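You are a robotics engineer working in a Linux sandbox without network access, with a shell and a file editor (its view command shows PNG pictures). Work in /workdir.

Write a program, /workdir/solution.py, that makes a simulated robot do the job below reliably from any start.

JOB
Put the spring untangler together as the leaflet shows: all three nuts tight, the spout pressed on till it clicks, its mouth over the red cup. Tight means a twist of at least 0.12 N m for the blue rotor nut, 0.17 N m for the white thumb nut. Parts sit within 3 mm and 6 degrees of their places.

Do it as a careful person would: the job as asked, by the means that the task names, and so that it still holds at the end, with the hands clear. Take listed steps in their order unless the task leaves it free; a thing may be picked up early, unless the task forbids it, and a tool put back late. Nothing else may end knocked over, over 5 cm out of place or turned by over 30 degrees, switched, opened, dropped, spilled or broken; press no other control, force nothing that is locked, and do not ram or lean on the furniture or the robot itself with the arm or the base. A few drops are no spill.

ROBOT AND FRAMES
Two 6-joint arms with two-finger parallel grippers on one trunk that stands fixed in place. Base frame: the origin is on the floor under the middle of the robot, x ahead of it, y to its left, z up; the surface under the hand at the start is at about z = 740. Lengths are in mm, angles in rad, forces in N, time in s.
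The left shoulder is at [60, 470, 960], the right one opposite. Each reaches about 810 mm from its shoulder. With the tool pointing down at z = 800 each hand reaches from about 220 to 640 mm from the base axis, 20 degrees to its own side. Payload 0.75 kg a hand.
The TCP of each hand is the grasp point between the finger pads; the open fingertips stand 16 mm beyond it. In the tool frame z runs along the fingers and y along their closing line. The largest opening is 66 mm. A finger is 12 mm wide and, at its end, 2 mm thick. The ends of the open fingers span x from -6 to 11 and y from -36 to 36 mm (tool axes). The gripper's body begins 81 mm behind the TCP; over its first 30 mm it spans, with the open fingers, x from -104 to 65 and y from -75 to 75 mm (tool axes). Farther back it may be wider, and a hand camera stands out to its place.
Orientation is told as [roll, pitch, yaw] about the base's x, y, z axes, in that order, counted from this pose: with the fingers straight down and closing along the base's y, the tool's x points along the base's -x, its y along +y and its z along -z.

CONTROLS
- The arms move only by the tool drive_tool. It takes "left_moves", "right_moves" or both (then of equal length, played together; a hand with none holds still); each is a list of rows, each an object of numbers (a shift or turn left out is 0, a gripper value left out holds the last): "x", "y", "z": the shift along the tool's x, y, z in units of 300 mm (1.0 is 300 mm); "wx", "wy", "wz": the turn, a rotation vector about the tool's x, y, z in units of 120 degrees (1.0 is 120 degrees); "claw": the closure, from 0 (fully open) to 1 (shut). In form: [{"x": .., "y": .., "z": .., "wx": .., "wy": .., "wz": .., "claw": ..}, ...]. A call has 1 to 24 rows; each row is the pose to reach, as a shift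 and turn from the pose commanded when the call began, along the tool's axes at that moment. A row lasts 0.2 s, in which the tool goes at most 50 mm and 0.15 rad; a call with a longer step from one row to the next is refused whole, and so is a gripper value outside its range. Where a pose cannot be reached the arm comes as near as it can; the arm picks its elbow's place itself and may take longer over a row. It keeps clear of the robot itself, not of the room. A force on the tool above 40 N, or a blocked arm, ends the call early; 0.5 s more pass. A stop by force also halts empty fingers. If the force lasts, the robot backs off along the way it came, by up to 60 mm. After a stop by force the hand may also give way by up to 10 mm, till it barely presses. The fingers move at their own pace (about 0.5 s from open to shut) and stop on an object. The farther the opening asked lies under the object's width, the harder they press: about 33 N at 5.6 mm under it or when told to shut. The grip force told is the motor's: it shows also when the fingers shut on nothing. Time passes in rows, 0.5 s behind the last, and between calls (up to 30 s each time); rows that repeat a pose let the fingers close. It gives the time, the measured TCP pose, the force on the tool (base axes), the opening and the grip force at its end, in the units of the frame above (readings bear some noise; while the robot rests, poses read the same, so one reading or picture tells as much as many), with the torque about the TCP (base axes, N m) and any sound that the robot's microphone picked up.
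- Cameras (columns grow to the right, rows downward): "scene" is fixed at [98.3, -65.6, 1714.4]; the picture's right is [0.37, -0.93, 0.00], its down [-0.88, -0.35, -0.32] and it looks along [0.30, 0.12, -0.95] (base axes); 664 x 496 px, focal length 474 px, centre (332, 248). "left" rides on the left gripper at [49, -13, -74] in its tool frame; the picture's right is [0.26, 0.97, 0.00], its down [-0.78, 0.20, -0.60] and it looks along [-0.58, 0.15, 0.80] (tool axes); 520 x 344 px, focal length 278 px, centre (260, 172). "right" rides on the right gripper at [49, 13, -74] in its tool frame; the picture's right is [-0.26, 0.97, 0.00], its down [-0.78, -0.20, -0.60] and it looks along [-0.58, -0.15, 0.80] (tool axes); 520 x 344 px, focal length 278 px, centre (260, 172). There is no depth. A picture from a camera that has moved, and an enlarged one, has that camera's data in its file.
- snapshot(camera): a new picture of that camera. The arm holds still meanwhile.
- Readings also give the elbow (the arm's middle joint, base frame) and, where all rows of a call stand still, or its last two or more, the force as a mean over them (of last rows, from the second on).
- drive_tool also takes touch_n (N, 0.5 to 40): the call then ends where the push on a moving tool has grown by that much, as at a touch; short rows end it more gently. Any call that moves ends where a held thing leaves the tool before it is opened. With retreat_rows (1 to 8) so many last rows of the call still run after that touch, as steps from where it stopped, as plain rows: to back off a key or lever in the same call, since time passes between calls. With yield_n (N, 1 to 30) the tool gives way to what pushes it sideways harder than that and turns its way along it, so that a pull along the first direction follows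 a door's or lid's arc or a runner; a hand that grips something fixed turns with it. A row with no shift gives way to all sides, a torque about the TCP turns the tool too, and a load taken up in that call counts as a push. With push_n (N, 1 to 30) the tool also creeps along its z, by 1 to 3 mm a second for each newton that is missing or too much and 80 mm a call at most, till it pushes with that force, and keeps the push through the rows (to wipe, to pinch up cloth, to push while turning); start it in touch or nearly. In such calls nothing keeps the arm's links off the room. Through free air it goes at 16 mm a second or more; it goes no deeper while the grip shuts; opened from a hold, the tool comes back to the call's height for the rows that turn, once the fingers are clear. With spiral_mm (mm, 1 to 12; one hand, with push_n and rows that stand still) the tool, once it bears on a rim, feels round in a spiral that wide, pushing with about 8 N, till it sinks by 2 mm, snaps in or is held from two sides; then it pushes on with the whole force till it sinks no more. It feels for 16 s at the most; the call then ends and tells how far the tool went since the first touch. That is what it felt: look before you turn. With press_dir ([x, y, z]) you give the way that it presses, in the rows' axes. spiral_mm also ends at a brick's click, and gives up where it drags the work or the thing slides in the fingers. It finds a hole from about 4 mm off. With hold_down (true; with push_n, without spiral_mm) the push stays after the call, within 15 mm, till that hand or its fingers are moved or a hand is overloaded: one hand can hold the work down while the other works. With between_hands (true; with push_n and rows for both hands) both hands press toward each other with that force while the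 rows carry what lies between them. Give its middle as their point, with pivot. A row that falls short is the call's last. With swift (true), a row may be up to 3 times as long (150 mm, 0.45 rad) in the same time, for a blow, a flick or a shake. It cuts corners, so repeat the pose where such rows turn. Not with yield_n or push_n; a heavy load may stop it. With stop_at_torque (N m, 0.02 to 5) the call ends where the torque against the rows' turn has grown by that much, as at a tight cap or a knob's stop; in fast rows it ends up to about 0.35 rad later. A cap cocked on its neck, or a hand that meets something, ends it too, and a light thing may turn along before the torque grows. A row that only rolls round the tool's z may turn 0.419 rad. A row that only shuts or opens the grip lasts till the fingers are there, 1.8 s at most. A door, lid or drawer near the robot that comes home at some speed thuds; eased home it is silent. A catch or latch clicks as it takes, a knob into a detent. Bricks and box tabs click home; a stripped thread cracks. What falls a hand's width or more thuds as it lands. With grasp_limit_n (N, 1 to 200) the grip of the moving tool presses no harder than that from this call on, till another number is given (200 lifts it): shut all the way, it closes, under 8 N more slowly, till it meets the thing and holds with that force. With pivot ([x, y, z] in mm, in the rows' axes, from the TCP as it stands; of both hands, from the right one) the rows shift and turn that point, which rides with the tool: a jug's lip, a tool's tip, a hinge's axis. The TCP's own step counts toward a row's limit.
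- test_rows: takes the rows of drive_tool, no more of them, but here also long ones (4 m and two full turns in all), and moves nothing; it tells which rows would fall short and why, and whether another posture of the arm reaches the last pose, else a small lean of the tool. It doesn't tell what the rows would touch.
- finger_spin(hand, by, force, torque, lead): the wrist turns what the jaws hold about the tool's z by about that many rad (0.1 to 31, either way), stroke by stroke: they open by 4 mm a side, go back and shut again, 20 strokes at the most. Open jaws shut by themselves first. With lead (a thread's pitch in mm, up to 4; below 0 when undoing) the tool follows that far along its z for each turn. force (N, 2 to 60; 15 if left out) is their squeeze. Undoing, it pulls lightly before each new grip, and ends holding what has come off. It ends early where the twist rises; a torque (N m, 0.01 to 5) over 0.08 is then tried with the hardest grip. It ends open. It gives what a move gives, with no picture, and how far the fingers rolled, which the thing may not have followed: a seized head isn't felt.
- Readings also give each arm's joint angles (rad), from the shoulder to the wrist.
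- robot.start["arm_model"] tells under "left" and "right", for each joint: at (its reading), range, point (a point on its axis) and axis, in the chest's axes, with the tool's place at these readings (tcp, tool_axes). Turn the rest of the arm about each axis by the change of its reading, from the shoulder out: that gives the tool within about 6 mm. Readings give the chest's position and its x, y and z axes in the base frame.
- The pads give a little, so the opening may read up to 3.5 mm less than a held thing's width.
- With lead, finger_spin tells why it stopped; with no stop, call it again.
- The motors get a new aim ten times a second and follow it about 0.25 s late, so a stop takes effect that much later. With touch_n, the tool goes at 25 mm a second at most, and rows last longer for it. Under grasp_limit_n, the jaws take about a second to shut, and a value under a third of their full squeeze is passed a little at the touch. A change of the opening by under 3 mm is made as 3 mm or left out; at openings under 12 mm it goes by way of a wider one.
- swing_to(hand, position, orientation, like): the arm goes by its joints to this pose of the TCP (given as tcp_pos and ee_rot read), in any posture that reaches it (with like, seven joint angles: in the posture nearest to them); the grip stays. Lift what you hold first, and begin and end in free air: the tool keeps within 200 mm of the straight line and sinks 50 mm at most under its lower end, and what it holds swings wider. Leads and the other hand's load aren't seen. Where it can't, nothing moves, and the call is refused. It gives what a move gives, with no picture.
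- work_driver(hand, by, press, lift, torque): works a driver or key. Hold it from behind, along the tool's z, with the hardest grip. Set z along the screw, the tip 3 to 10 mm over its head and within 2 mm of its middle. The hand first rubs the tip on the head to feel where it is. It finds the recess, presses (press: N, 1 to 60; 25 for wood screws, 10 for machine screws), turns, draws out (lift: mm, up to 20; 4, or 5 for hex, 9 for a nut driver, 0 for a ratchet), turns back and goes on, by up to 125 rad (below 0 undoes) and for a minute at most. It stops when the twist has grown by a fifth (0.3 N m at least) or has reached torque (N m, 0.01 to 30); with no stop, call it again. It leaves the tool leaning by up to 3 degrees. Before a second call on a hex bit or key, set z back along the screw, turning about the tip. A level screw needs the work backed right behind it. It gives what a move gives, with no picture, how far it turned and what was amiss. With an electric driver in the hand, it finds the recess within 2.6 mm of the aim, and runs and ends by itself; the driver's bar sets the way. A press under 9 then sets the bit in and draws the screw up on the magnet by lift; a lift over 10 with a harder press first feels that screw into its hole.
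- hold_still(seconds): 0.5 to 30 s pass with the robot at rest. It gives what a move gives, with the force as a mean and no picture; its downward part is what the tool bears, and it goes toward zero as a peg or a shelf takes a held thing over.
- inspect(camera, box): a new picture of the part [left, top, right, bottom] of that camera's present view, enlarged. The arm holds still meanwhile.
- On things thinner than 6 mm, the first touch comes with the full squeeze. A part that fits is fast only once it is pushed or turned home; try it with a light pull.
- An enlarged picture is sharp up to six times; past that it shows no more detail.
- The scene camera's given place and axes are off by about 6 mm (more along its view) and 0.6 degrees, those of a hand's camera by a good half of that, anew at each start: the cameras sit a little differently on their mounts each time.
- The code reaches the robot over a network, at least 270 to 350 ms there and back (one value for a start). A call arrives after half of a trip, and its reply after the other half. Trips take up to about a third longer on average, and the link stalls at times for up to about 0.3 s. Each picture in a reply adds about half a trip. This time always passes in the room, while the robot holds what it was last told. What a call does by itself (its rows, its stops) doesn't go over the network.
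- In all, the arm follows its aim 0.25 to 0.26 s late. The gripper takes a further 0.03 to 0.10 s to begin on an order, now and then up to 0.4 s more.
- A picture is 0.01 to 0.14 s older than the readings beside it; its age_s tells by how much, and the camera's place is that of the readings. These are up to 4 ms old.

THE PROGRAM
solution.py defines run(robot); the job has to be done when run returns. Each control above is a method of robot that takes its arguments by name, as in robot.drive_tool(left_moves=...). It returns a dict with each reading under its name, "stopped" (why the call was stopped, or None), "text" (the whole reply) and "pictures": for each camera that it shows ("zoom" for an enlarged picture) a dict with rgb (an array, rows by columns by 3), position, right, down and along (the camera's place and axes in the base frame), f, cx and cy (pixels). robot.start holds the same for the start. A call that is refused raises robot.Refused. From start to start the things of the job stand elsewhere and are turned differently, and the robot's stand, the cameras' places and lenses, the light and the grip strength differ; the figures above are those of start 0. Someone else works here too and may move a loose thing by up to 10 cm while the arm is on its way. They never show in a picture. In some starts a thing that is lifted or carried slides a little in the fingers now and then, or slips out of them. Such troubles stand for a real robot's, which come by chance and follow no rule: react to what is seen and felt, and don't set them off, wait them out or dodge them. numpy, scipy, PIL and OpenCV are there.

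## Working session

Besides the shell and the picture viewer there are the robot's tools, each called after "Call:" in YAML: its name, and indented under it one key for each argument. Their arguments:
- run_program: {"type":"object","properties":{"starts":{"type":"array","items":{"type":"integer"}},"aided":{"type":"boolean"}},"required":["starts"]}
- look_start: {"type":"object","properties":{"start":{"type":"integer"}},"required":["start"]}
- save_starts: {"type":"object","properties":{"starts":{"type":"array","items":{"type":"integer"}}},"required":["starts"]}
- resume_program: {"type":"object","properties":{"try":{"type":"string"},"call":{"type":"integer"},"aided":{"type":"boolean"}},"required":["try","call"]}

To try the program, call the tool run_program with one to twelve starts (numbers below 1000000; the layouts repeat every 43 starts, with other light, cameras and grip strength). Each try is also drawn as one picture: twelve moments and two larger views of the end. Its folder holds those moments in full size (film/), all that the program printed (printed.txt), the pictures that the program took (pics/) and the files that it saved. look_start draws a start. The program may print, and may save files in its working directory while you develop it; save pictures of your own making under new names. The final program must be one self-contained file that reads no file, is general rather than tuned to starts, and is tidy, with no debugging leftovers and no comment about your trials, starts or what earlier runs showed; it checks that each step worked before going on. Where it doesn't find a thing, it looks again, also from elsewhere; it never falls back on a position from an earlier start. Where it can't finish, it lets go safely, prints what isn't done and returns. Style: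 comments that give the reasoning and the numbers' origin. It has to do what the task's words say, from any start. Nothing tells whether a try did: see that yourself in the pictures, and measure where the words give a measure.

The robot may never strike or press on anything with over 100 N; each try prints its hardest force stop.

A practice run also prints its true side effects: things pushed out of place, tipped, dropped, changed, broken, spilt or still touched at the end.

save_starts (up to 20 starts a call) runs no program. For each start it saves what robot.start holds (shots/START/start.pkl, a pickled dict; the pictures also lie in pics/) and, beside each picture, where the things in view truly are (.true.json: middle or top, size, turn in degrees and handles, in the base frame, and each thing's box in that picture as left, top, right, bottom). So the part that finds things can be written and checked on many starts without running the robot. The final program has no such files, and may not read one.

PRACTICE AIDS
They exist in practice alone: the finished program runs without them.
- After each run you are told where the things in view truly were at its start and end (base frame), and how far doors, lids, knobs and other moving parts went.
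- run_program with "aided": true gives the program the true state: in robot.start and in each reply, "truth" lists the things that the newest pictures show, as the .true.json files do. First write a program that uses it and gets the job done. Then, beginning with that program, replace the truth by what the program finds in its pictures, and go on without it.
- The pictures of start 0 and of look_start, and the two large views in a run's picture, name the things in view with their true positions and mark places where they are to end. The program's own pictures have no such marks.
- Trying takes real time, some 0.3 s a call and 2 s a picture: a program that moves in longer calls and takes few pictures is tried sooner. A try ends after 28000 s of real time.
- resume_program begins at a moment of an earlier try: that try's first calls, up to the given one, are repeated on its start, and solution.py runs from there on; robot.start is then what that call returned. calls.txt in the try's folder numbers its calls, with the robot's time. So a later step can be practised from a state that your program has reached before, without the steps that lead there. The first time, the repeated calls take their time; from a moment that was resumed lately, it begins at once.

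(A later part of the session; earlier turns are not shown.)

```bash
cd /workdir && cat src/30_vision.py src/50_room.py
```

```text
# -------------------------------------------------------------------------------------- vision

# Colours are told in log(R/G), log(B/G) and log brightness. The table's green, the commonest colour
# of any view, gives each camera's cast: neutral grey lies this far from it.
GREY_FROM_GREEN = np.array([0.24, 0.17, 0.0])
# Hue (degrees), its half width and the least strength of each paint in that plane.
PAINTS = {"orange": (-52, 16, 0.62), "red": (-8, 18, 0.5), "yellow": (-83, 12, 0.85),
          "blue": (139, 28, 0.35), "green": (-143, 20, 0.17), "wood": (-55, 18, 0.3)}
WAYS = 8                                              # edge directions that are told apart


def ramp(v, low, high):
    return np.clip((v - low) / (high - low), 0, 1)


def log_colour(rgb):
    v = np.log(cv2.GaussianBlur(rgb.astype(np.float32), (0, 0), 0.9) + 6)
    return np.dstack([v[..., 0] - v[..., 1], v[..., 2] - v[..., 1], v.mean(2)])


def table_colour(rgb):
    """The table's log colour and the share of the picture that it fills."""
    v = log_colour(rgb)
    green = (v[..., 0] < -0.07) & (v[..., 1] < -0.13) & (v[..., 2] > 3.5)
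    return (np.median(v[green], axis=0), green.mean()) if green.any() else (None, 0.0)


class Picture:
    def __init__(self, data, green, camera=None):
        self.rgb, self.f, self.green, self.camera = data["rgb"], float(data["f"]), green, camera
        self.q = self.opening = None                  # of the arm that carries the camera
        self.centre = np.array([data["cx"], data["cy"]]) - 0.5
        self.size = np.array(self.rgb.shape[1::-1])
        axes = np.array([data["right"], data["down"], data["along"]]).T
        self.told = pose(data["position"], Rotation.from_matrix(axes).as_matrix())
        self.pose = self.told                         # replaced by the calibrated pose
        self.blinds = []                              # (shape, pose in the camera's frame)
        self.cache = {}
        self.grain = float(np.median(np.linalg.norm(self.soft[2:] - self.soft[:-2], axis=2))) / 2

    @property
    def soft(self):
        """The picture smoothed; the square root evens out the grain between light and dark."""
        if "soft" not in self.cache:
            self.cache["soft"] = np.sqrt(cv2.GaussianBlur(self.rgb.astype(np.float32), (0, 0), 0.9) + 4)
        return self.cache["soft"]

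    def pixels(self, in_camera):
        return self.centre + self.f * in_camera[..., :2] / np.maximum(in_camera[..., 2:], 1.0)

    def project(self, points):
        return self.pixels(apply(inv(self.pose), points))

    def inside(self, uv, margin=3):
        return ((uv >= margin) & (uv <= self.size - 1 - margin)).all(-1)

    def colour(self, name):
        """How well each pixel matches a colour, 0 to 1."""
        if "hue" not in self.cache:
            v = log_colour(self.rgb) - (self.green + GREY_FROM_GREEN).astype(np.float32)
            self.cache["hue"] = (np.arctan2(v[..., 1], v[..., 0]) / DEG,
                                 np.hypot(v[..., 0], v[..., 1]), v[..., 2])
        if name not in self.cache:
            hue, strength, light = self.cache["hue"]

            def near(middle, width):
                return ramp(abs((hue - middle + 180) % 360 - 180), 1.4 * width, 0.8 * width)
            if name in PAINTS:
                middle, width, least = PAINTS[name]
                match = near(middle, width) * ramp(strength, 0.6 * least, 1.1 * least)
            elif name == "glass":                     # the drum turns the green behind it bluish
                match = near(172, 22) * ramp(strength, 0.07, 0.13) * ramp(strength, 0.45, 0.3)
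            else:
                low, high = {"grey": (-0.5, -0.2), "white": (-0.1, 0.3), "dark": (-0.1, -0.4)}[name]
                match = ramp(strength, 0.2, 0.11) * ramp(light, low, high)
            self.cache[name] = match.astype(np.float32)
        return self.cache[name]

    def evidence(self, blur, colours):
        """Maps of edge strength for each direction, then of the colours, at half size."""
        if "ways" not in self.cache:
            gx, gy = (cv2.Sobel(self.soft, -1, *d, ksize=5) / 128 for d in ((1, 0), (0, 1)))
            xx, xy, yy = ((a * b).sum(2) for a, b in ((gx, gx), (gx, gy), (gy, gy)))
            xx, xy, yy = (cv2.GaussianBlur(m, (0, 0), 1.0) for m in (xx, xy, yy))
            scale = xx + yy + (0.03 + 1.5 * self.grain) ** 2
            self.cache["ways"] = [
                np.maximum(((xx - yy) * c + 2 * xy * s) / scale, 0) ** 2
                for c, s in np.float32([(np.cos(a), np.sin(a)) for a in np.arange(WAYS) * 2 * PI / WAYS])]
        key = (blur, tuple(colours))
        if key not in self.cache:
            def smooth(m, sigma):
                half = cv2.resize(m.astype(np.float32), None, fx=0.5, fy=0.5,
                                  interpolation=cv2.INTER_AREA)
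                return cv2.GaussianBlur(half, (0, 0), max(sigma / 2, 0.3))
            # Busy backgrounds such as the leaflet have edges everywhere: only the excess counts.
            busy = smooth(np.mean(self.cache["ways"], axis=0), 10)
            maps = [(smooth(m, blur) - busy) * (1 + blur / 4) for m in self.cache["ways"]]
            maps += [smooth(self.colour(name), blur / 2) - 0.3 for name in colours]
            self.cache[key] = np.pad(np.array(maps), ((0, 0), (1, 1), (1, 1)))
        return self.cache[key]

    def look_up(self, maps, layer, uv):
        u = np.clip(uv[..., 0] * 0.5 + 1.25, 0, maps.shape[2] - 1).astype(np.int32)
        v = np.clip(uv[..., 1] * 0.5 + 1.25, 0, maps.shape[1] - 1).astype(np.int32)
        return maps[layer, v, u]

    def crossings(self, uv, normal, reach):
        """Edge strength along each normal, out to `reach` pixels either way."""
        steps = np.arange(-reach - 1, reach + 2)[None, :, None]
        along, total = np.c_[-normal[:, 1], normal[:, 0]], 0
        for side in (-3, -1.5, 0, 1.5, 3):
            at = (uv[:, None] + steps * normal[:, None] + side * along[:, None]).astype(np.float32)
            total = total + cv2.remap(self.soft, at[..., 0], at[..., 1], cv2.INTER_CUBIC,
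                                      borderMode=cv2.BORDER_REPLICATE)
        return np.linalg.norm(total[:, 2:] - total[:, :-2], axis=2) / 10


class Sight:
    """What one picture should show of a body: a list of (shape, pose on the body)."""

    def __init__(self, picture, body, T, others=()):
        self.picture = picture
        self.to_camera = inv(picture.pose) @ T
        eye = inv(self.to_camera)[:3, 3]
        solids = [(s, inv(A), -0.3) for s, A in body]
        solids += [(s, inv(A) @ T, 1.0) for s, A in others]
        solids += [(s, inv(A) @ self.to_camera, 1.5) for s, A in picture.blinds]

        def shown(P, own=True):
            in_camera = apply(self.to_camera, P)
            ok = (in_camera[:, 2] > 15) & picture.inside(picture.pixels(in_camera))
            for shape, A, grow in solids[0 if own else len(body):]:
                ok[ok] = ~shape.hides(apply(A, P[ok]), apply(A, eye), grow)
            return ok
        edges = [(s.edges(apply(inv(A), eye)), A) for s, A in body]
        P = np.vstack([apply(A, p) for (p, _), A in edges])
        tangents = np.vstack([t @ A[:3, :3].T for (_, t), A in edges])
        ok = shown(P)
        self.points, self.in_camera = P[ok], apply(self.to_camera, P[ok])
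        self.uv = picture.pixels(self.in_camera)
        t = picture.pixels(apply(self.to_camera, P[ok] + 0.05 * tangents[ok])) - self.uv
        self.normal = np.c_[t[:, 1], -t[:, 0]] / (np.linalg.norm(t, axis=1, keepdims=True) + 1e-12)
        spots = np.vstack([apply(A, s.spots) for s, A in body])
        facing = np.vstack([s.spot_normals @ A[:3, :3].T for s, A in body])
        any_side = ~facing.any(1)
        ok = np.where(any_side, shown(spots, own=False), shown(spots + 0.5 * facing)
                      & ((facing * (eye - spots)).sum(1) > 0.15 * norm(eye)))
        self.spots = spots[ok]
        self.colours = [c for c, k in zip(sum((s.colours for s, _ in body), []), ok) if k]

    def slopes(self):
        """Pixels that each edge point moves along its normal for a six-vector of the body."""
        c, n = self.in_camera, self.normal
        g = np.c_[n / c[:, 2:], -(n * c[:, :2]).sum(1) / c[:, 2] ** 2] @ self.to_camera[:3, :3]
        return self.picture.f * np.c_[g, np.cross(self.points, g)]

    def offsets(self, sigma):
        """Distance to the likeliest edge along each normal, and a weight (0 where none shows)."""
        reach = int(2.5 * sigma + 2)
        E = self.picture.crossings(self.uv, self.normal, reach)
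        steps, middle = np.arange(1 - reach, reach), E[:, 1:-1]
        floor = 0.015 + 1.2 * self.picture.grain
        peak = (middle >= E[:, :-2]) & (middle > E[:, 2:]) & (middle > floor)
        merit = peak * np.sqrt(np.minimum(middle, 0.5)) * np.exp(-0.5 * (steps / sigma) ** 2)
        i, j = np.arange(len(E)), merit.argmax(1)
        a, b, c = E[i, j], E[i, j + 1], E[i, j + 2]
        found = merit.max(1) > 0
        between = np.where(found, 0.5 * (a - c) / np.minimum(a - 2 * b + c, -1e-9), 0)
        return steps[j] + between, found * ramp(b, 0.5 * floor, 0.15 + 2 * floor)

    def merit(self, R, p, blur):
        """Evidence for the body moved by each of the turns R and shifts p."""
        names = sorted(set(self.colours))
        skip = max(1, len(self.points) // 220)
        n = self.normal[::skip]
        layer = np.r_[np.round(np.arctan2(n[:, 1], n[:, 0]) / PI * WAYS) % WAYS,
                      [WAYS + names.index(c) for c in self.colours]].astype(int)
        weight = np.r_[np.full(len(n), 1 / max(len(n), 1)),
                       np.full(len(self.spots), 0.6 / max(len(self.spots), 8))]
        P = np.vstack([self.points[::skip], self.spots]).astype(np.float32)
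        C = self.to_camera
        moved = P @ (C[:3, :3] @ R).transpose(0, 2, 1).astype(np.float32)
        moved += apply(C, p)[:, None].astype(np.float32)
        maps = self.picture.evidence(blur, names)
        return self.picture.look_up(maps, layer, self.picture.pixels(moved)) @ weight

    def paint_match(self):
        if not len(self.spots):
            return 0.0
        uv = self.picture.pixels(apply(self.to_camera, self.spots)).round().astype(int)
        return float(np.mean([self.picture.colour(c)[v, u] for c, (u, v) in zip(self.colours, uv)]))


class Fit:
    """A fitted pose. `edges` is the share of its edges found, `paint` that of its colours."""

    def __init__(self, T, information, edges, paint, count):
        self.T, self.information = T, information
        self.edges, self.paint, self.count = edges, paint, count
        self.merit = edges + 0.4 * paint


def settle(pictures, body, T, prior, cov, others=(), sigmas=(3, 2, 1.5, 1.2, 1)):
    """Robust least squares on the edges nearest to where the pose T puts them."""
    stiff = np.linalg.inv(cov)
    for sigma in sigmas:
        sights = [s for s in (Sight(p, body, T, others) for p in pictures) if len(s.points)]
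        if not sights:
            return Fit(T, np.zeros((6, 6)), 0.0, 0.0, 0)
        d, w = (np.concatenate(v) for v in zip(*(s.offsets(sigma) for s in sights)))
        J, x, off = np.vstack([s.slopes() for s in sights]), np.zeros(6), gap(T, prior)
        for _ in range(4):
            # Neighbouring points err together, so each counts as good to about 1.5 px only.
            weight = 0.45 * w / (1 + ((d - J @ x) / (0.6 * sigma)) ** 2)
            information = J.T @ (weight[:, None] * J)
            x = np.linalg.solve(information + stiff, J.T @ (weight * d) + stiff @ off)
        T = T @ nudge(x)
    found = np.exp(-0.5 * ((d - J @ x) / 0.9) ** 2) * np.minimum(2 * w, 1)
    return Fit(T, information, float(found.mean()), np.mean([s.paint_match() for s in sights]),
               len(d))


def fit(pictures, body, prior, cov, others=(), rivals=3):
    """The body's pose near `prior`: a population search on blurred evidence, then `settle`."""
    sights = [s for s in (Sight(p, body, prior, others) for p in pictures) if len(s.points) > 8]
    if not sights:
        return Fit(prior, np.zeros((6, 6)), 0.0, 0.0, 0)
    root = np.linalg.cholesky(cov)
    moves = np.vstack([s.slopes() for s in sights]) @ root
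    # Steps are scaled so that each direction moves the edges by about the present blur.
    power, axes = np.linalg.eigh(moves.T @ moves / len(moves))
    reach = np.sqrt(power.clip(1e-9))
    rng = np.random.default_rng(0)
    z = np.vstack([np.zeros(6), 1.3 * rng.normal(size=(min(int(60 * reach[-1]) + 200, 2500), 6))])
    for blur in [b for b in (12, 6, 3) if b < reach[-1]] + [1.5]:
        for size in (1.0, 0.6, 0.35):
            x = z @ root.T
            merit = sum(s.merit(turn(x[:, 3:]), x[:, :3], blur) for s in sights) / len(sights)
            z = z[np.argsort(0.003 * (z * z).sum(1) - merit)]
            best = []                                 # unlike leaders, so that rivals stay alive
            for candidate in z[:200]:
                if len(best) < 12 and all(norm((candidate - b) @ axes * reach) > size * blur
                                          for b in best):
                    best.append(candidate)
            best = np.array(best)
            step = np.minimum(size * blur / reach, 0.6) * rng.normal(size=(420, 6))
            parents = (len(best) * rng.random(420) ** 2).astype(int)
            z = np.vstack([best, best[parents] + step @ axes.T])
    starts = [prior @ nudge(root @ b) for b in best[:1]]
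    starts += [prior @ nudge(root @ b) for b in best[1:]
               if norm((b - best[0]) @ axes * reach) > 2][:rivals - 1]
    rough = [settle(pictures, body, T, prior, cov, others, (2.5, 1.5)) for T in starts]
    return settle(pictures, body, max(rough, key=lambda f: f.merit).T, prior, cov, others,
                  (1.5, 1.2, 1))


def scan(picture, name, body, cell):
    """(merit, rest, pose) of the likeliest ways in which a thing rests with its middle in this cell."""
    middle, radius = cell.mean(0), size_of(name)
    scale, blur = picture.f / norm(middle - picture.pose[:3, 3]), 1.2 + 0.08 * radius
    spots = np.mgrid[cell[0, 0]:cell[-1, 0]:1.4 * blur, cell[0, 1]:cell[-1, 1]:1.4 * blur,
                     TABLE:TABLE + 1].reshape(3, -1).T
    uv = picture.project(spots + UP * skin(name)[:, 2].mean() * (name != "spout"))
    spots, uv = spots[picture.inside(uv)], uv[picture.inside(uv)].astype(int)
    if name != "drum":                                # its colour depends on what is behind it
        colour = picture.colour(colour_of(name))
        near, far = (cv2.blur(colour, (int(k * radius * scale) + 1,) * 2)[uv[:, 1], uv[:, 0]]
                     for k in (1.4, 5))
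        spots = spots[(near > 0.12) & ((far < 0.55) | (radius > 30))]     # else it is the leaflet
    found = []
    for number, rest in enumerate(RESTS[name] if len(spots) else []):
        still = name not in SAME and abs(rest[2, 2]) > 0.99
        for yaw in np.arange(0, 1 if still else 90 if name == "rotor" else 360, 10) * DEG:
            T = flat(*spots.mean(0)[:2], yaw) @ rest
            sight, shifts = Sight(picture, body, T), (spots - spots.mean(0))
            if len(sight.points) > 8:
                merit = sight.merit(np.eye(3)[None].repeat(len(spots), 0), shifts @ T[:3, :3],
                                    round(blur * scale, 0) + 0.5)
                for _ in range(2):
                    k = merit.argmax()
                    found.append((merit[k], number, pose(shifts[k]) @ T))
                    merit[np.linalg.norm(spots - spots[k], axis=1) < radius] = -np.inf
    return found


def spill(picture, name, T):
    """The share of a thing's colour just outside its outline: high on a patch that is too big."""
    uv = picture.project(apply(T, skin(name))).astype(np.int32)
    outside = cv2.fillConvexPoly(np.ones(picture.rgb.shape[:2], np.uint8), cv2.convexHull(uv), 0)
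    mm = cv2.distanceTransform(outside, cv2.DIST_L2, 3) * norm((T - picture.pose)[:3, 3]) / picture.f
    ring = (mm > 2) & (mm < 7)
    return float(picture.colour(colour_of(name))[ring].mean()) if ring.any() else 0.0


def alone(name):
    return [(SHAPES[name], np.eye(4))]


def seen_from(camera, T, shift, degrees):
    """What a camera's pose error means as an error of the body at T."""
    A = adjoint(inv(T) @ camera)
    return A @ spread(shift, degrees) @ A.T


# ------------------------------------------------------------------------------- keeping clear

@lru_cache(maxsize=None)
def gripper(opening):
    """Points on the gripper in the tool frame, each with the radius that it stands for."""
    fingers, hand = fingers_shape(opening), hand_shape().skin(13)
    near, far = fingers.skin(3), fingers.skin(7)
    fingers = np.vstack([near[near[:, 2] > -6], far[far[:, 2] <= -6]])
    return np.vstack([np.c_[fingers, np.where(fingers[:, 2] > -6, 0, 1.5)],
                      np.c_[hand, np.full(len(hand), 6.0)]])


class Room:
    """Obstacles as a cloud of points."""

    def __init__(self, *clouds):
        self.tree = cKDTree(np.vstack([[(0, 0, -1000)], *clouds]), balanced_tree=False)

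    def clearance(self, T, cloud, most=20.0):
        d = self.tree.query(apply(T, cloud[:, :3]), distance_upper_bound=most + 6)[0]
        return min(float((d - cloud[:, 3]).min()), most)


def above_table(T, cloud):
    return float((cloud[:, :3] @ T[2, :3] - cloud[:, 3]).min()) + T[2, 3] - TABLE


class Clutter:
    """Whatever has no model, as a height map. A spot is free once any camera has seen the green
    table through it, and a thing reaches up only as far as such free spots let it."""
    CELL, LEVELS = 5.0, np.arange(2.0, 270, 8)

    def __init__(self):
        self.xy = np.stack(np.mgrid[150:760:self.CELL, -600:520:self.CELL], -1)
        self.levels = np.full(self.xy.shape[:2], len(self.LEVELS))
        self.paper = np.zeros(self.levels.shape, bool)

    def carve(self, picture):
        def shows(mask, xy, z):
            seen = apply(inv(picture.pose), np.c_[xy, np.full(len(xy), TABLE + z)])
            uv = picture.pixels(seen)
            ok = (seen[:, 2] > 20) & picture.inside(uv, 0)
            ok[ok] = mask[tuple(uv[ok].round().astype(int).T[::-1])]
            return ok
        green = ndimage.binary_erosion(picture.colour("green") > 0.6)
        for k, z in enumerate(self.LEVELS):
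            cells = self.levels > k
            self.levels[cells] = np.where(shows(green, self.xy[cells], z), k, self.levels[cells])
        pale = shows(picture.colour("white") > 0.5, self.xy.reshape(-1, 2), 0)
        self.paper |= pale.reshape(self.paper.shape)

    def explain(self, points, margin=9.0):
        """Takes out the cells under a thing that has a model."""
        hull = ConvexHull(points[:, :2]).equations
        self.levels[(self.xy @ hull[:, :2].T + hull[:, 2] < margin).all(-1)] = 0

    def depth(self, free):
        return ndimage.distance_transform_edt(~free) * self.CELL

    def points(self):
        free = self.levels == 0
        hull = ConvexHull(self.xy[free]).equations
        on_table = (self.xy @ hull[:, :2].T + hull[:, 2] < 0).all(-1)
        # The leaflets are the wide pale things; they are tents, 265 high with sides of slope 3.
        leaflet = ndimage.binary_opening(self.paper & ~free, np.ones((22, 22)))
        leaflet = ndimage.binary_dilation(leaflet, iterations=3)
        depth = self.depth(free)
        limit = np.where(leaflet, 10 + 3 * depth, np.minimum(30 + 6 * depth, 130) * on_table)
        height = np.minimum(np.r_[0, self.LEVELS + 4][self.levels], limit)
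        height *= ndimage.binary_opening(~free, np.ones((2, 2)))      # single cells are grain
        lowest = ndimage.minimum_filter(height, 3)
        out = [np.c_[self.xy[height > 0], TABLE + height[height > 0]]]
        for z in self.LEVELS:
            side = (lowest <= z) & (z < height)
            out.append(np.c_[self.xy[side], np.full(side.sum(), TABLE + z)])
        return np.vstack(out)


# The front edge of the robot's own platform, which stands 90 mm above the table.
PLATFORM = np.mgrid[150:196:9, -600:601:9, 790:836:9].reshape(3, -1).T.astype(float)


def strain(arm, T, like=None):
    """How awkward it is for the arm to hold the tool at T (inf if it can't), and the posture."""
    q = arm.joints(T, like)
    if q is None or q[4] < 0.25 or abs(q[3]) > 1.45 or abs(q[5]) > 2.9:
        return np.inf, None
    # Near full stretch the arm's friction is felt many times over along its reach.
    stretch = norm(T[:3, 3] - HAND * T[:3, 2] - SHOULDER[arm.hand])
    if stretch > 597:
        return np.inf, None
    lean = np.arccos(np.clip(-T[2, 2], -1, 1))
    return ((max(stretch - 500, 0) / 45) ** 2 + (lean / 0.55) ** 2 + q[3] ** 2
            + (q[5] / 3.5) ** 2), q


def backed(T, distance):
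    return T @ pose((0, 0, -distance))


def raised(T, height):
    return pose((0, 0, height)) @ T


def route(arm, goal, room, cloud):
    """Joint postures to `goal` by the lowest way that keeps 20 mm clear, or less near its ends;
    and by how much the best way falls short of that."""
    def lifted(q, height):
        T = arm.tool(q)
        if T[2, 3] >= height:
            return []
        inward = np.r_[unit((SHOULDER[arm.hand] - T[:3, 3])[:2]), 0]
        path = []
        for z in np.linspace(T[2, 3], height, int((height - T[2, 3]) / 50) + 2)[1:]:
            for pull in range(0, 200, 10):            # high up, the arm doesn't reach as far out
                up = pose(pull * inward + (z - T[2, 3]) * UP) @ T
                if norm(up[:3, 3] - HAND * up[:3, 2] - SHOULDER[arm.hand]) < 598:
                    break
            q = arm.joints(up, q)
            if q is None:
                break
            path.append(q)
        return path

    def clear(q):
        T = arm.tool(q)
        return min(room.clearance(T, cloud), above_table(T, cloud))
    ends = [(arm.tool(q), clear(q) - 2) for q in (arm.q, goal)]
    best = -np.inf, None
    for height in (0, 840, 890, 940, 990, 1040, 1100, 1160):
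        corners = [arm.q, *lifted(arm.q, height), *lifted(goal, height)[::-1], goal]
        path = [q for a, b in zip(corners, corners[1:])
                for q in np.linspace(a, b, int(abs((b - a) * (3, 3, 2, 1, 1, 0.6)).max() / 0.1) + 2)[1:]]
        spare = 0.0
        for q in path:
            wanted = min([19] + [c + 0.2 * norm(arm.tool(q)[:3, 3] - T[:3, 3]) for T, c in ends])
            spare = min(spare, clear(q) - wanted)
            if spare < best[0]:
                break
        if spare > best[0]:
            best = spare, path
        if spare >= 0:
            break
    return best[1], -best[0]
```

```bash
cd /workdir && cat src/40_arm.py
```

```text
# ---------------------------------------------------------------------------------------- arms

# What is off about an arm: six joint zeros, the shoulder's pose and the camera's pose on the hand.
ERROR_SIZE = np.r_[np.array([0.7, 0.7, 0.7, 2, 2, 2]) * DEG, [2] * 3, [0.2 * DEG] * 3,
                   [4] * 3, [0.3 * DEG] * 3]
# How far a joint stays behind its aim after a short step, and how widely it lands round that.
STICKING = np.array([0.0025, 0.016, 0.005, 0.002, 0.003, 0.003])
SCATTER = np.array([0.0016, 0.0035, 0.004, 0.0016, 0.0035, 0.0025])
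STIFFNESS = np.array([43, 265, 227, 10, 37, 10.4])    # of the joints, in N m to the radian
JOINT_SETS = np.array(list(product((False, True), repeat=6))[1:])


def sag(q):
    """The shoulder and the elbow hang below their aim in proportion to the hand's lever."""
    fore = FOREARM * np.sin(q[1] + q[2]) + 90 * np.sin(q[1] + q[2] + q[4] * np.cos(q[3]))
    return np.array([0, 0.011 * (fore + UPPER_ARM * np.sin(q[1] + CRANK)), 0.008 * fore, 0, 0, 0]) / 300


class Arm:
    """One arm. Poses are true ones, by the calibration; `q` and `aim` are in the motors' terms."""

    def __init__(self, rig, hand):
        self.rig, self.hand = rig, hand
        self.errors = np.zeros(18)
        self.biases = [np.zeros(6)]                   # of the pose reading against the pictures'
        self.claw, self.holding = 0.0, None           # holding: (part, its pose in the tool frame)
        self.note(rig.robot.start)
        self.aim = self.q - sag(self.q)

    def note(self, reply):
        if self.hand + "_tcp_pos" not in reply:
            return
        at, rot, angles, self.opening, force, torque = (
            reply[f"{self.hand}_{key}"] for key in
            ("tcp_pos", "ee_rot", "joint angles", "opening", "contact_force", "ft_torque"))
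        self.force, self.torque = np.array(force), np.array(torque)
        self.read = pose(at, Rotation.from_euler("xyz", rot).as_matrix() @ DOWN)
        # The pose reading is finer than the joint readings, which only pick the branch.
        angles, bias = np.delete(angles, 2), np.mean(self.biases, axis=0)
        q = backward(self.hand, pose(at + bias[:3], turn(bias[3:]) @ self.read[:3, :3]), angles)
        self.q = angles if q is None or abs(q - angles).max() > 0.02 else q

    def joints_in(self, picture):
        return backward(self.hand, picture.told @ inv(camera_mount(self.hand)), self.q)

    def stand(self):
        at = pose(SHOULDER[self.hand])
        return at @ nudge(self.errors[6:12]) @ inv(at)

    def mount(self):
        return camera_mount(self.hand) @ nudge(self.errors[12:])

    def tool(self, q=None):
        return self.stand() @ forward(self.hand, (self.q if q is None else q) + self.errors[:6])

    def joints(self, T, like=None):
        """The joint readings at which the tool is truly at T, or None if that is out of range."""
        q = backward(self.hand, inv(self.stand()) @ T, like)
        if q is None:
            return None
        q = q - self.errors[:6]
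        return q if (q > JOINT_LOW + 0.04).all() and (q < JOINT_HIGH - 0.04).all() else None

    def play(self, aims, claw=None, **options):
        """Sends joint aims as rows, 24 to a call. Returns the last reply."""
        self.claw = self.claw if claw is None else float(claw)
        for first in range(0, len(aims), 24):
            chunk, origin = aims[first:first + 24], forward(self.hand, self.aim)
            rows = [gap(origin, forward(self.hand, q)) / ([300] * 3 + [120 * DEG] * 3) for q in chunk]
            rows = [dict(zip(("x", "y", "z", "wx", "wy", "wz"), row.tolist())) for row in rows]
            if claw is not None:
                rows = [dict(row, claw=self.claw) for row in rows]
            reply = self.rig.call("drive_tool", **{self.hand + "_moves": rows}, **options)
            self.aim = chunk[-1]
            if reply["stopped"]:
                self.forget_aim()
                break
        return reply

    def forget_aim(self):
        """After the robot has chosen an aim itself, all that is known is that it lies near."""
        self.aim = self.q - sag(self.q)

    def relax(self):
        """Takes the aim back to where the arm is, so that it stops pushing."""
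        self.ease_to(self.q - sag(self.q))

    def bound_aim(self):
        """In free air no joint rests farther from its aim than its friction allows."""
        rest, room = self.q - sag(self.q), STICKING + 2.5 * SCATTER
        self.aim = np.clip(self.aim, rest - room, rest + room)

    def follow(self, path, speed=35.0, **options):
        """Runs through joint postures at about `speed` mm a row, easing in and out."""
        path = np.array([self.q, *path])
        poses = [forward(self.hand, q) for q in path]
        steps = np.array([gap(a, b) for a, b in zip(poses, poses[1:])])
        rows = np.maximum(np.linalg.norm(steps[:, :3], axis=1) / speed,
                          np.linalg.norm(steps[:, 3:], axis=1) / min(0.11, speed / 250))
        rows = np.r_[0, np.cumsum(rows + 1e-6)]
        ease = np.minimum(np.arange(1, int(rows[-1]) + 4), 3.0)
        ease = np.cumsum(np.minimum(ease, ease[::-1]))
        path = np.array([np.interp(ease / ease[-1] * rows[-1], rows, joint) for joint in path.T]).T
        # Each joint's aim leads it by its friction, in the direction in which it is going.
        aims, lead = [], self.aim - self.q + sag(self.q)
        for before, q in zip([self.q, *path], path):
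            going = np.minimum(abs(q - before) / 0.002, 1)
            lead = lead + going * (0.8 * STICKING * np.sign(q - before) - lead)
            aims.append(q - sag(q) + lead)
        return self.play(aims, **options)

    def straight(self, A, B, like):
        """Joint postures that take the tool along a straight line; None if one is out of range."""
        x, path = gap(A, B), []
        for t in np.linspace(0, 1, int(max(norm(x[:3]) / 15, norm(x[3:]) / 0.1)) + 2)[1:]:
            like = self.joints(A @ nudge(t * x), like)
            if like is None:
                return None
            path.append(like)
        return path

    def slide(self, T, speed=15.0, **options):
        path = self.straight(self.tool(), T, self.q)
        if path is None:
            raise Trouble(f"the {self.hand} arm can't reach along that line")
        return self.follow(path, speed, **options)

    def home_in(self, T, point=(0, 0, 0), across=0.6, height=1.5, degrees=0.8, tries=25):
        """Trims until `point` of the tool is within these tolerances of where T has it.

        Every joint that moves lands at random within its SCATTER, so each try moves only the
        set of joints that promises the least error, and the others stay stuck where they are.
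        """
        scale = 1 / np.array([across, across, height] + [degrees * DEG] * 3)
        lead = np.outer((-1, 1), STICKING)
        for _ in range(tries):
            now = self.tool()
            miss = scale * np.r_[apply(T, point) - apply(now, point),
                                 turn_of(T[:3, :3] @ now[:3, :3].T)]
            if max(norm(miss[:2]), abs(miss[2]), norm(miss[3:])) < 1:
                return True
            J = jacobian(self.hand, self.q + self.errors[:6])
            J[:3] += np.cross(J[3:].T, now[:3, :3] @ point).T
            J *= scale[:, None]
            plans = []
            for moved in JOINT_SETS:
                step = np.zeros(6)
                step[moved] = np.linalg.lstsq(J[:, moved], miss, rcond=None)[0]
                plans.append((norm(miss - J @ step) ** 2 + 0.6 * norm(J * SCATTER * moved) ** 2,
                              step))
            step = min(plans, key=lambda plan: plan[0])[1]
            before, way, joints = self.q, (step > 0).astype(int), np.arange(6)
            aim = np.where(step != 0, before + step - sag(before) + lead[way, joints], self.aim)
            count = int(abs(step).max() / 0.02) + 1
            if self.play(list(np.linspace(self.aim, aim, count + 1)[1:]))["stopped"]:
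                return False
            short = np.where(step != 0, before + step - self.q, 0)
            lead[way, joints] += 0.6 * short
            lead = np.clip(lead, -STICKING - 5 * SCATTER, STICKING + 5 * SCATTER)
        return False

    def dip(self, depth):
        """Lowers the tool by the shoulder alone, which keeps it best on its line, until it has
        sunk by `depth` or bears on something with about 3 N. Tells whether it got down."""
        lever, goal = -jacobian(self.hand, self.q)[2, 1], self.tool()[2, 3] - depth
        aim, stalls = self.aim.copy(), 0
        aim[1] = max(aim[1], (self.q - sag(self.q) + 0.6 * STICKING)[1])
        while self.tool()[2, 3] > goal and stalls < 3:
            before, aim = self.tool()[2, 3], aim + [0, 2.5 / lever, 0, 0, 0, 0]
            if self.play([(self.aim + aim) / 2, aim])["stopped"]:
                return False
            stalls = stalls + 1 if before - self.tool()[2, 3] < 0.9 else 0
        return stalls < 3

    def pressing(self, q, force):
        """The aim at which the tool, stopped by something in posture q, presses straight down."""
        torque = -force * jacobian(self.hand, q)[2] / 1000
        return q - sag(q) + torque / STIFFNESS + STICKING * np.clip(torque, -1, 1)

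    def ease_to(self, aim, **options):
        count = int(abs(aim - self.aim).max() / 0.012) + 1
        return self.play(list(np.linspace(self.aim, aim, count + 1)[1:]), **options)

    def open_to(self, opening, **options):
        return self.play([self.aim] * 2, claw=np.clip(1 - opening / WIDEST, 0, 1), **options)

    def roll_to(self, angle, opening=None, step=0.4, **options):
        """Turns the last joint alone, by `step` a row, after the fingers have had their time."""
        aims = list(np.linspace(self.aim, np.r_[self.aim[:5], angle],
                                int(abs(angle - self.aim[5]) / step) + 2)[1:])
        if opening is None:
            return self.play(aims, **options)
        return self.play([self.aim] * 3 + aims, claw=1 - opening / WIDEST, **options)

    def twist(self):
        """The torque in N m with which the wrist turns clockwise, looking along the fingers."""
        return -float(self.torque @ self.read[:3, 2])


class Rig:
    """The robot with its cameras, and their calibration."""

    def __init__(self, robot):
        self.robot = robot
        self.arms = {hand: Arm(self, hand) for hand in HANDS}
        self.scene_error = np.zeros(6)
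        # Until it has seen the table, a camera is taken to have no cast.
        self.greens = {camera: np.array([-0.24, -0.17, 4.5]) for camera in ("scene", *HANDS)}
        self.lenses = {}
        for camera, data in robot.start["pictures"].items():
            self.lenses[camera] = self.develop(camera, data)

    def call(self, name, **arguments):
        try:
            reply = getattr(self.robot, name)(**arguments)
        except self.robot.Refused as refusal:
            raise Trouble(f"{name} was refused: {refusal}") from None
        for arm in self.arms.values():
            arm.note(reply)
        return reply

    def develop(self, camera, data):
        # Each picture has its own exposure, so the table in it is the better measure of its light.
        green, share = table_colour(data["rgb"])
        if share > 0.1:
            self.greens[camera] = green
        green = self.greens[camera]
        picture = Picture(data, green, camera)
        if camera in self.arms:
            arm = self.arms[camera]
            picture.q, picture.opening = arm.joints_in(picture), round(arm.opening, 1)
            told = picture.told @ inv(camera_mount(camera))
            arm.biases.append(np.r_[told[:3, 3] - arm.read[:3, 3],
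                                    turn_of(told[:3, :3] @ arm.read[:3, :3].T)])
        self.place(picture)
        return picture

    def place(self, picture):
        """Gives a picture its camera's calibrated pose."""
        if picture.camera in self.arms:
            arm = self.arms[picture.camera]
            picture.pose = arm.tool(picture.q) @ arm.mount()
            picture.blinds = [(fingers_shape(picture.opening), inv(arm.mount()))]
        else:
            picture.pose = picture.told @ nudge(self.scene_error)

    def snapshot(self, camera):
        return self.develop(camera, self.call("snapshot", camera=camera)["pictures"][camera])

    def close_up(self, camera, points, margin):
        """An enlarged picture of these points and `margin` mm round them; None if out of view."""
        lens = self.lenses[camera]
        arm = self.arms.get(camera)
        at = arm.tool() @ arm.mount() if arm else lens.told @ nudge(self.scene_error)
        seen = apply(inv(at), np.reshape(points, (-1, 3)))
        uv = lens.pixels(seen[seen[:, 2] > 20])
        if not lens.inside(uv).any():
            return None
        room = margin * lens.f / np.median(seen[:, 2].clip(20))
        low, high = np.maximum(uv.min(0) - room, 0), np.minimum(uv.max(0) + room, lens.size)
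        half = lens.size / 2 * np.clip(((high - low) / lens.size).max(), 1 / 6, 1)
        if half[0] > 0.45 * lens.size[0]:
            return self.snapshot(camera)
        middle = np.clip((low + high) / 2, half, lens.size - half)
        box = [int(v) for v in (*(middle - half), *(middle + half))]
        return self.develop(camera, self.call("inspect", camera=camera, box=box)["pictures"]["zoom"])

    def calibrate(self, base_views, finger_views, base):
        """Fits the errors of both arms and of the scene camera, and the base's pose, to views of
        the base and of the fingers. A view is (picture, pose in its camera's frame, information).
        """
        size = np.r_[ERROR_SIZE, ERROR_SIZE, [5, 5, 8], [0.6 * DEG] * 3,
                     [30, 30, 0.5], np.array([0.15, 0.15, 10]) * DEG]
        # No view counts as better than the arm's own model is: 0.2 mm and 0.08 degrees.
        roots = [np.linalg.cholesky(np.linalg.inv(np.linalg.inv(information + 1e-6 * np.eye(6))
                                                  + spread(0.2, 0.08))).T
                 for *_, information in base_views + finger_views]

        def misses(x):
            errors = x * size
            self.arms["left"].errors, self.arms["right"].errors = errors[:18], errors[18:36]
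            self.scene_error, B = errors[36:42], base @ nudge(errors[42:])
            for picture, *_ in base_views:
                self.place(picture)
            gaps = [gap(picture.pose @ seen, B) for picture, seen, _ in base_views]
            gaps += [gap(self.arms[picture.camera].mount() @ seen, np.eye(4))
                     for picture, seen, _ in finger_views]
            gaps = np.array([root @ g for root, g in zip(roots, gaps)])
            return gaps, np.linalg.norm(gaps, axis=1, keepdims=True)

        x, trust = np.zeros(48), 1.0
        for _ in range(3):                            # a view that disagrees loses its say
            x = least_squares(lambda x: np.r_[(misses(x)[0] * trust).ravel(), x], x, method="lm",
                              ftol=1e-3).x
            trust = 1 / np.hypot(1, misses(x)[1] / 5)
        return base @ nudge((x * size)[42:]), misses(x)[1].ravel()
```

```bash
cd /workdir && cat src/60_bench.py
```

```text
# ------------------------------------------------------------------------- moving and looking

PARKED = {hand: pose((250, -400 * MIRROR[hand], 1100), DOWN) for hand in HANDS}
# The table within the arms' reach, in cells that one enlarged picture shows sharply enough.
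CELLS = [np.array([(x + dx, y + dy, TABLE) for dx, dy in product((0, 160), (0, 190))])
         for x, y in product(range(190, 660, 160), range(-370, 380, 190))]
LOOKOUTS = [np.array([x, y, TABLE]) for y, x in product((30, 240, -200), (530, 320))]


def log(*words):
    print(*words, flush=True)


class Bench:
    """What is known of the table, how the arms move over it, and how things are found on it."""

    def __init__(self, robot):
        self.rig = Rig(robot)
        self.arms = self.rig.arms
        self.base, self.board, self.parts = Part("base"), Part("board"), make_parts()
        self.clutter = Clutter()
        self.clutter.carve(self.rig.lenses["scene"])
        self.reserved = np.zeros((0, 3))              # table that has to stay free for the base
        self.rng = np.random.default_rng(0)

    # What stands where.

    def holder(self, part):
        return next((a for a in self.arms.values() if a.holding and a.holding[0] is part), None)

    def other(self, arm):
        return next(a for a in self.arms.values() if a is not arm)

    def loose(self):
        return [p for p in self.parts if not p.fitted and p.T is not None and not self.holder(p)]

    def body(self, part):
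        """A part's shape; for the base, together with all that has been fitted to it."""
        return alone(part.name) + [(p.shape, raised(p.place, p.height)) for p in self.parts
                                   if p.fitted and part is self.base]

    def things(self, without=()):
        """(part, pose) of all that has a model and isn't in a hand."""
        things = [(p, p.T) for p in (self.base, self.board, *self.loose()) if p.T is not None]
        if self.base not in without:
            things += [(p, self.base.T @ raised(p.place, p.height)) for p in self.parts if p.fitted]
        return [(p, T) for p, T in things if p not in without]

    def room(self, without=(), extra=()):
        return Room(self.clutter.points(), PLATFORM, *extra,
                    *(apply(T, skin(p.name)) for p, T in self.things(without)))

    def load(self, arm):
        """The gripper's points and those of what it holds."""
        cloud = gripper(round(arm.opening))
        if arm.holding:
            part, H = arm.holding
            points = apply(H, skin(part.name)[::5])
            cloud = np.vstack([cloud, np.c_[points, np.ones(len(points))]])
        return cloud

    # Moving.

    def checked(self, arm, reply):
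        if arm.holding:
            self.feel_held(arm)
        if reply["stopped"]:
            raise Trouble(f"the {arm.hand} arm was stopped: {reply['stopped']}")

    def feel_held(self, arm):
        """The fingers close up when a thing leaves them."""
        part = arm.holding[0]
        if arm.opening < max(0.8, 0.4 * part.hold.width):
            arm.holding, part.T = None, None
            arm.open_to(30, grasp_limit_n=200)
            raise Trouble(f"the {part.name} has slipped out of the fingers")

    def travel(self, arm, T):
        other, parking = self.other(arm), T is PARKED[arm.hand]
        if not parking and not other.holding:
            self.park(other)
        goal = arm.joints(T)
        if goal is None:
            raise Trouble(f"the {arm.hand} arm can't reach there")
        room = self.room(extra=[apply(other.tool(), self.load(other)[:, :3])])
        path, short = route(arm, goal, room, self.load(arm))
        if short > 9 and not parking:
            raise Trouble(f"the {arm.hand} arm has no clear way")
        self.checked(arm, arm.follow(path, speed=26.0 if arm.holding or short > 9 else 36.0))
        arm.bound_aim()

    def park(self, arm):
        if norm(gap(arm.tool(), PARKED[arm.hand])[:3]) > 60:
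            self.travel(arm, PARKED[arm.hand])

    def slide(self, arm, T, speed=12.0):
        self.checked(arm, arm.slide(T, speed))

    def lower(self, arm, T):
        """Goes down to T in short stages, or until the hand stops following.

        The joints are soft, so an aim a few mm beyond a contact presses with a few newtons.
        """
        stalls = 0
        for _ in range(14):
            left = (arm.tool() - T)[2, 3]
            if left < 0.5 or stalls == 2:
                break
            self.slide(arm, raised(T, left - min(7.0, left + 2) - 2 * stalls), speed=3.0)
            stalls = stalls + 1 if left - (arm.tool() - T)[2, 3] < 0.8 else 0

    def viewpoints(self, arm, target, count):
        """Postures high over the table from which the target shows just beyond the fingers."""
        mount, room, found = camera_mount(arm.hand), self.room(), []
        ray = mount[:3, :3] @ unit((0, -0.22, 1))
        for _ in range(20000):
            eye = self.rng.uniform((240, -330, 1030), (560, 330, 1160))
            R, sight = rz(self.rng.uniform(-PI, PI)) @ DOWN, unit(target - eye)
            R = turn(unit(np.cross(R @ ray, sight)) * np.arccos(R @ ray @ sight)) @ R
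            T = pose(eye - R @ mount[:3, 3], R)
            cost, q = strain(arm, T)
            if cost < 6 and T[2, 3] > 970 and room.clearance(T, self.load(arm), 45) > 40:
                found.append(q)
                if len(found) == count:
                    return np.array(found)
        raise Trouble(f"the {arm.hand} arm has nowhere to look from")

    def look_from_above(self, arm, target):
        """Each time from a new place: the nearest to the target of a few."""
        tools = [arm.tool(q) for q in self.viewpoints(arm, target, 4)]
        self.travel(arm, min(tools, key=lambda T: norm(T[:3, 3] - target)))

    # Looking at a thing that is believed to be somewhere.

    def close_view(self, camera, part, T, cov, margin):
        """A new close-up and the part fitted to it."""
        picture = self.rig.close_up(camera, apply(T, skin(part.name)[::20]), margin)
        if picture is None:
            return None, Fit(T, np.zeros((6, 6)), 0.0, 0.0, 0)
        others = [(p.shape, A) for p, A in self.things([part]) if norm((A - T)[:3, 3]) < 200]
        for arm in self.arms.values():
            if arm.holding and arm.holding[0] is not part:
                others.append((arm.holding[0].shape, arm.tool() @ arm.holding[1]))
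            if arm.holding and arm.hand != camera:
                others.append((fingers_shape(round(arm.opening)), arm.tool()))
        return picture, fit([picture], self.body(part), T, cov, others)

    def look_at(self, arm, part, shift):
        """Brings a loose part's pose up to date."""
        if part is self.base:
            return self.check_base(arm, shift)
        for cov, margin in ((resting(part, part.T, shift), 6 + 2 * shift),
                            (resting(part, part.T, 9, height=7, tilt=5), 30)):
            found = self.close_view(arm.hand, part, part.T, cov, margin)[1]
            if convincing(part.name, found):
                part.T = levelled(part.name, found.T)
                return
        part.T = None
        raise Trouble(f"the {part.name} isn't where it was")

    def look_at_base(self, arm, shift):
        cov = spread([shift, shift, 0.4], [0.1, 0.1, 0.7 * shift])
        found = self.close_view(arm.hand, self.base, self.base.T, cov, 3 * shift)[1]
        if found.edges > 0.48 and found.count > 60:
            self.base.T = pose(found.T[:3, 3] + 90 * (found.T[:3, 2] - UP), rz(yaw_of(found.T)))
            return shift < 1.5 or self.look_at_base(arm, 0.7)
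        return False

    def check_base(self, arm, shift):
        """Brings the base's pose up to date; if it doesn't show from here, the hand goes up."""
        if self.look_at_base(arm, shift):
            return
        for k in range(4):
            if k == 2 and self.search([self.base]):
                break
            self.look_from_above(arm, apply(self.base.T, (34, 0, 90)))
            if self.look_at_base(arm, 7.0):
                return
        raise Trouble("the base is nowhere to be seen")

    def measure_held(self, arm):
        """Finds how the part really lies in the fingers; tells whether it showed."""
        self.feel_held(arm)
        part, H = arm.holding
        T, pads = arm.tool() @ H, arm.tool() @ pose((PAD_X, 0, 10))
        # It can slide and turn between the pads far more than across them.
        for shift, degrees in (((1.2, 0.5, 1.2), (2, 3, 2)), ((4, 1, 4), (5, 14, 6))):
            cov = spinless(part, seen_from(pads, T, shift, degrees))
            picture, found = self.close_view(arm.hand, part, T, cov, 8 + 3 * shift[0])
            if found.count >= 20 and found.edges > 0.45:
                arm.holding = part, inv(arm.tool(picture.q)) @ found.T
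                return True
        return False

    # Searching the table.

    def grounded(self, part, T, eye):
        """One view tells little of distance: T is moved along the line of sight until the thing
        rests on the table, the peg board or the base's plate."""
        points = apply(T, skin(part.name))
        floor = np.full(len(points), TABLE)
        for slab, top in ((self.board, 12), (self.base, 10)):
            if slab.T is not None and part in self.parts:
                normals, limits, _ = slab.shape.blocks[0]
                below = apply(inv(slab.T), points) * (1, 1, 0) + 5 * UP
                floor[(below @ normals.T < limits - 3).all(1)] = TABLE + top
        ray = eye - middle_of(part.name, T)
        return pose(ray / ray[2] * (floor - points[:, 2]).max()) @ T

    def identify(self, camera, part, guesses):
        """Tries the best guesses for each resting attitude on close-ups; the winner or None."""
        name, size, tried, best = part.name, size_of(part.name), [], (0.72, None)
        alike = Room(*(apply(T, skin(p.name)) for p, T in self.things([part])
                       if colour_of(p.name) == colour_of(name) and p in self.parts))
        guesses = sorted(guesses, key=lambda guess: -guess[0])
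        for merit, rest, T in guesses:
            middle, near = middle_of(name, T), [at for k, at in tried if k == rest]
            if (merit < 0.55 * guesses[0][0] or len(near) == (2 if rest else 4)
                    or any(norm(middle - at) < size for at in near)
                    or alike.tree.query(middle)[0] < 8.5):
                continue
            tried.append((rest, middle))
            cov = resting(part, T, 2 + 0.06 * size, height=3, tilt=14 if name == "spout" else 1)
            picture, found = self.close_view(camera, part, T, cov, 14)
            if name == "spout":                       # its outline changes as it tilts
                picture, found = self.close_view(camera, part, found.T, 0.4 * cov, 14)
            if convincing(name, found):
                # Upside down, a thing shows only some of the same edges, and those fit as well.
                merit = found.merit + 0.12 * (rest == 0) - 0.6 * spill(picture, name, found.T)
                if merit > best[0]:
                    best = merit, self.grounded(part, levelled(name, found.T), picture.pose[:3, 3])
        return best[1]

    def search(self, parts):
        """Looks for things all over the table, with the scene camera and then with the hands'
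        from one place after another. Returns those that it doesn't find."""
        # What may lie on top of others, or carry them, comes first.
        missing = sorted(parts, key=lambda part: part.name not in ("base", "board", "spout"))
        for target in [None, *LOOKOUTS]:
            if not missing:
                break
            if target is None:
                camera, cells = "scene", CELLS
                for arm in self.arms.values():
                    self.park(arm)
            else:
                arm = self.arms[HANDS[int(target[1] < 0)]]
                arm = self.other(arm) if arm.holding else arm
                camera, cells = arm.hand, [c for c in CELLS if norm(c.mean(0) - target) < 240]
                self.look_from_above(arm, target)
                arm.open_to(WIDEST)
            guesses = {part.name: [] for part in missing}
            for cell in cells:
                picture = self.rig.close_up(camera, np.vstack([cell, cell + 50 * UP]), 30)
                if picture is not None:
                    self.clutter.carve(picture)
                    for name, part in {part.name: part for part in missing}.items():
                        guesses[name] += scan(picture, name, self.body(part), cell)
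            for part in missing[:]:
                T = self.identify(camera, part, guesses[part.name])
                if T is not None:
                    part.T = T
                    self.clutter.explain(apply(T, skin(part.name)))
                    missing.remove(part)
        return missing

    # Calibration.

    def base_view(self, picture, shift, degrees):
        """The base as a camera that may be this far off shows it, first wide, then enlarged."""
        B = self.base.T
        cov = seen_from(picture.pose, B, shift, degrees) + spread((10, 10, 3), (0.5, 0.5, 2))
        found = fit([picture], alone("base"), B, cov)
        picture.cache.clear()
        if found.edges > 0.45:
            picture = self.rig.close_up(picture.camera, apply(found.T, skin("base")[::50]), 10)
            found = fit([picture], alone("base"), found.T,
                        np.linalg.inv(0.1 * found.information + np.linalg.inv(cov)))
            picture.cache.clear()
            if found.edges > 0.58:
                return [(picture, inv(picture.pose) @ found.T, found.information)]
        return []

    def finger_view(self, arm, picture):
        tool, blinds, picture.blinds = arm.tool(picture.q), picture.blinds, []
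        found = fit([picture], [(fingers_shape(picture.opening), np.eye(4))], tool,
                    seen_from(picture.pose, tool, 4, 0.3) + spread(0.01, 0.01))
        picture.blinds = blinds
        return [(picture, inv(picture.pose) @ found.T, found.information)] * (found.edges > 0.85)

    def calibrate(self):
        """Each hand camera looks at the base from eight sides, and at its own fingers."""
        if self.search([self.base]):
            raise Trouble("the base is nowhere to be seen")
        scene_views, base_views, finger_views, wide = [], [], [], []
        for arm in self.arms.values():
            postures = self.viewpoints(arm, apply(self.base.T, (34, 0, 70)), 120)
            scaled, chosen, views = postures / postures.std(0), [0], []
            while len(chosen) < 8:                    # as unlike as can be
                apart = np.linalg.norm(scaled[:, None] - scaled[chosen], axis=2).min(1)
                chosen.append(apart.argmax())
            for k, q in enumerate(sorted(postures[chosen], key=lambda q: q[5])):
                # An arm may be in the scene camera's way, so it tries until it has a good view.
                scene_views = scene_views or self.base_view(self.rig.snapshot("scene"), 6, 0.6)
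                self.travel(arm, arm.tool(q))
                arm.open_to((WIDEST, 48)[k % 2])
                wide.append(self.rig.snapshot(arm.hand))
                finger_views += self.finger_view(arm, wide[-1])
                views += self.base_view(wide[-1], 8, 2.5)
            if len(views) < 6:
                raise Trouble(f"the {arm.hand} camera doesn't make out the base")
            base_views += views
        self.base.T, misses = self.rig.calibrate(scene_views + base_views, finger_views, self.base.T)
        log(f"calibrated on {len(scene_views)} + {len(base_views)} + {len(finger_views)} views, "
            f"which miss by {np.median(misses):.1f} to {misses.max():.1f} standard deviations")
        if np.quantile(misses, 0.8) > 6:
            raise Trouble("the views of the base disagree")
        self.clutter = Clutter()
        for picture in wide:
            self.rig.place(picture)
            self.clutter.carve(picture)
            picture.cache.clear()
        self.clutter.carve(self.rig.snapshot("scene"))
        self.clutter.explain(apply(self.base.T, skin("base")))
```

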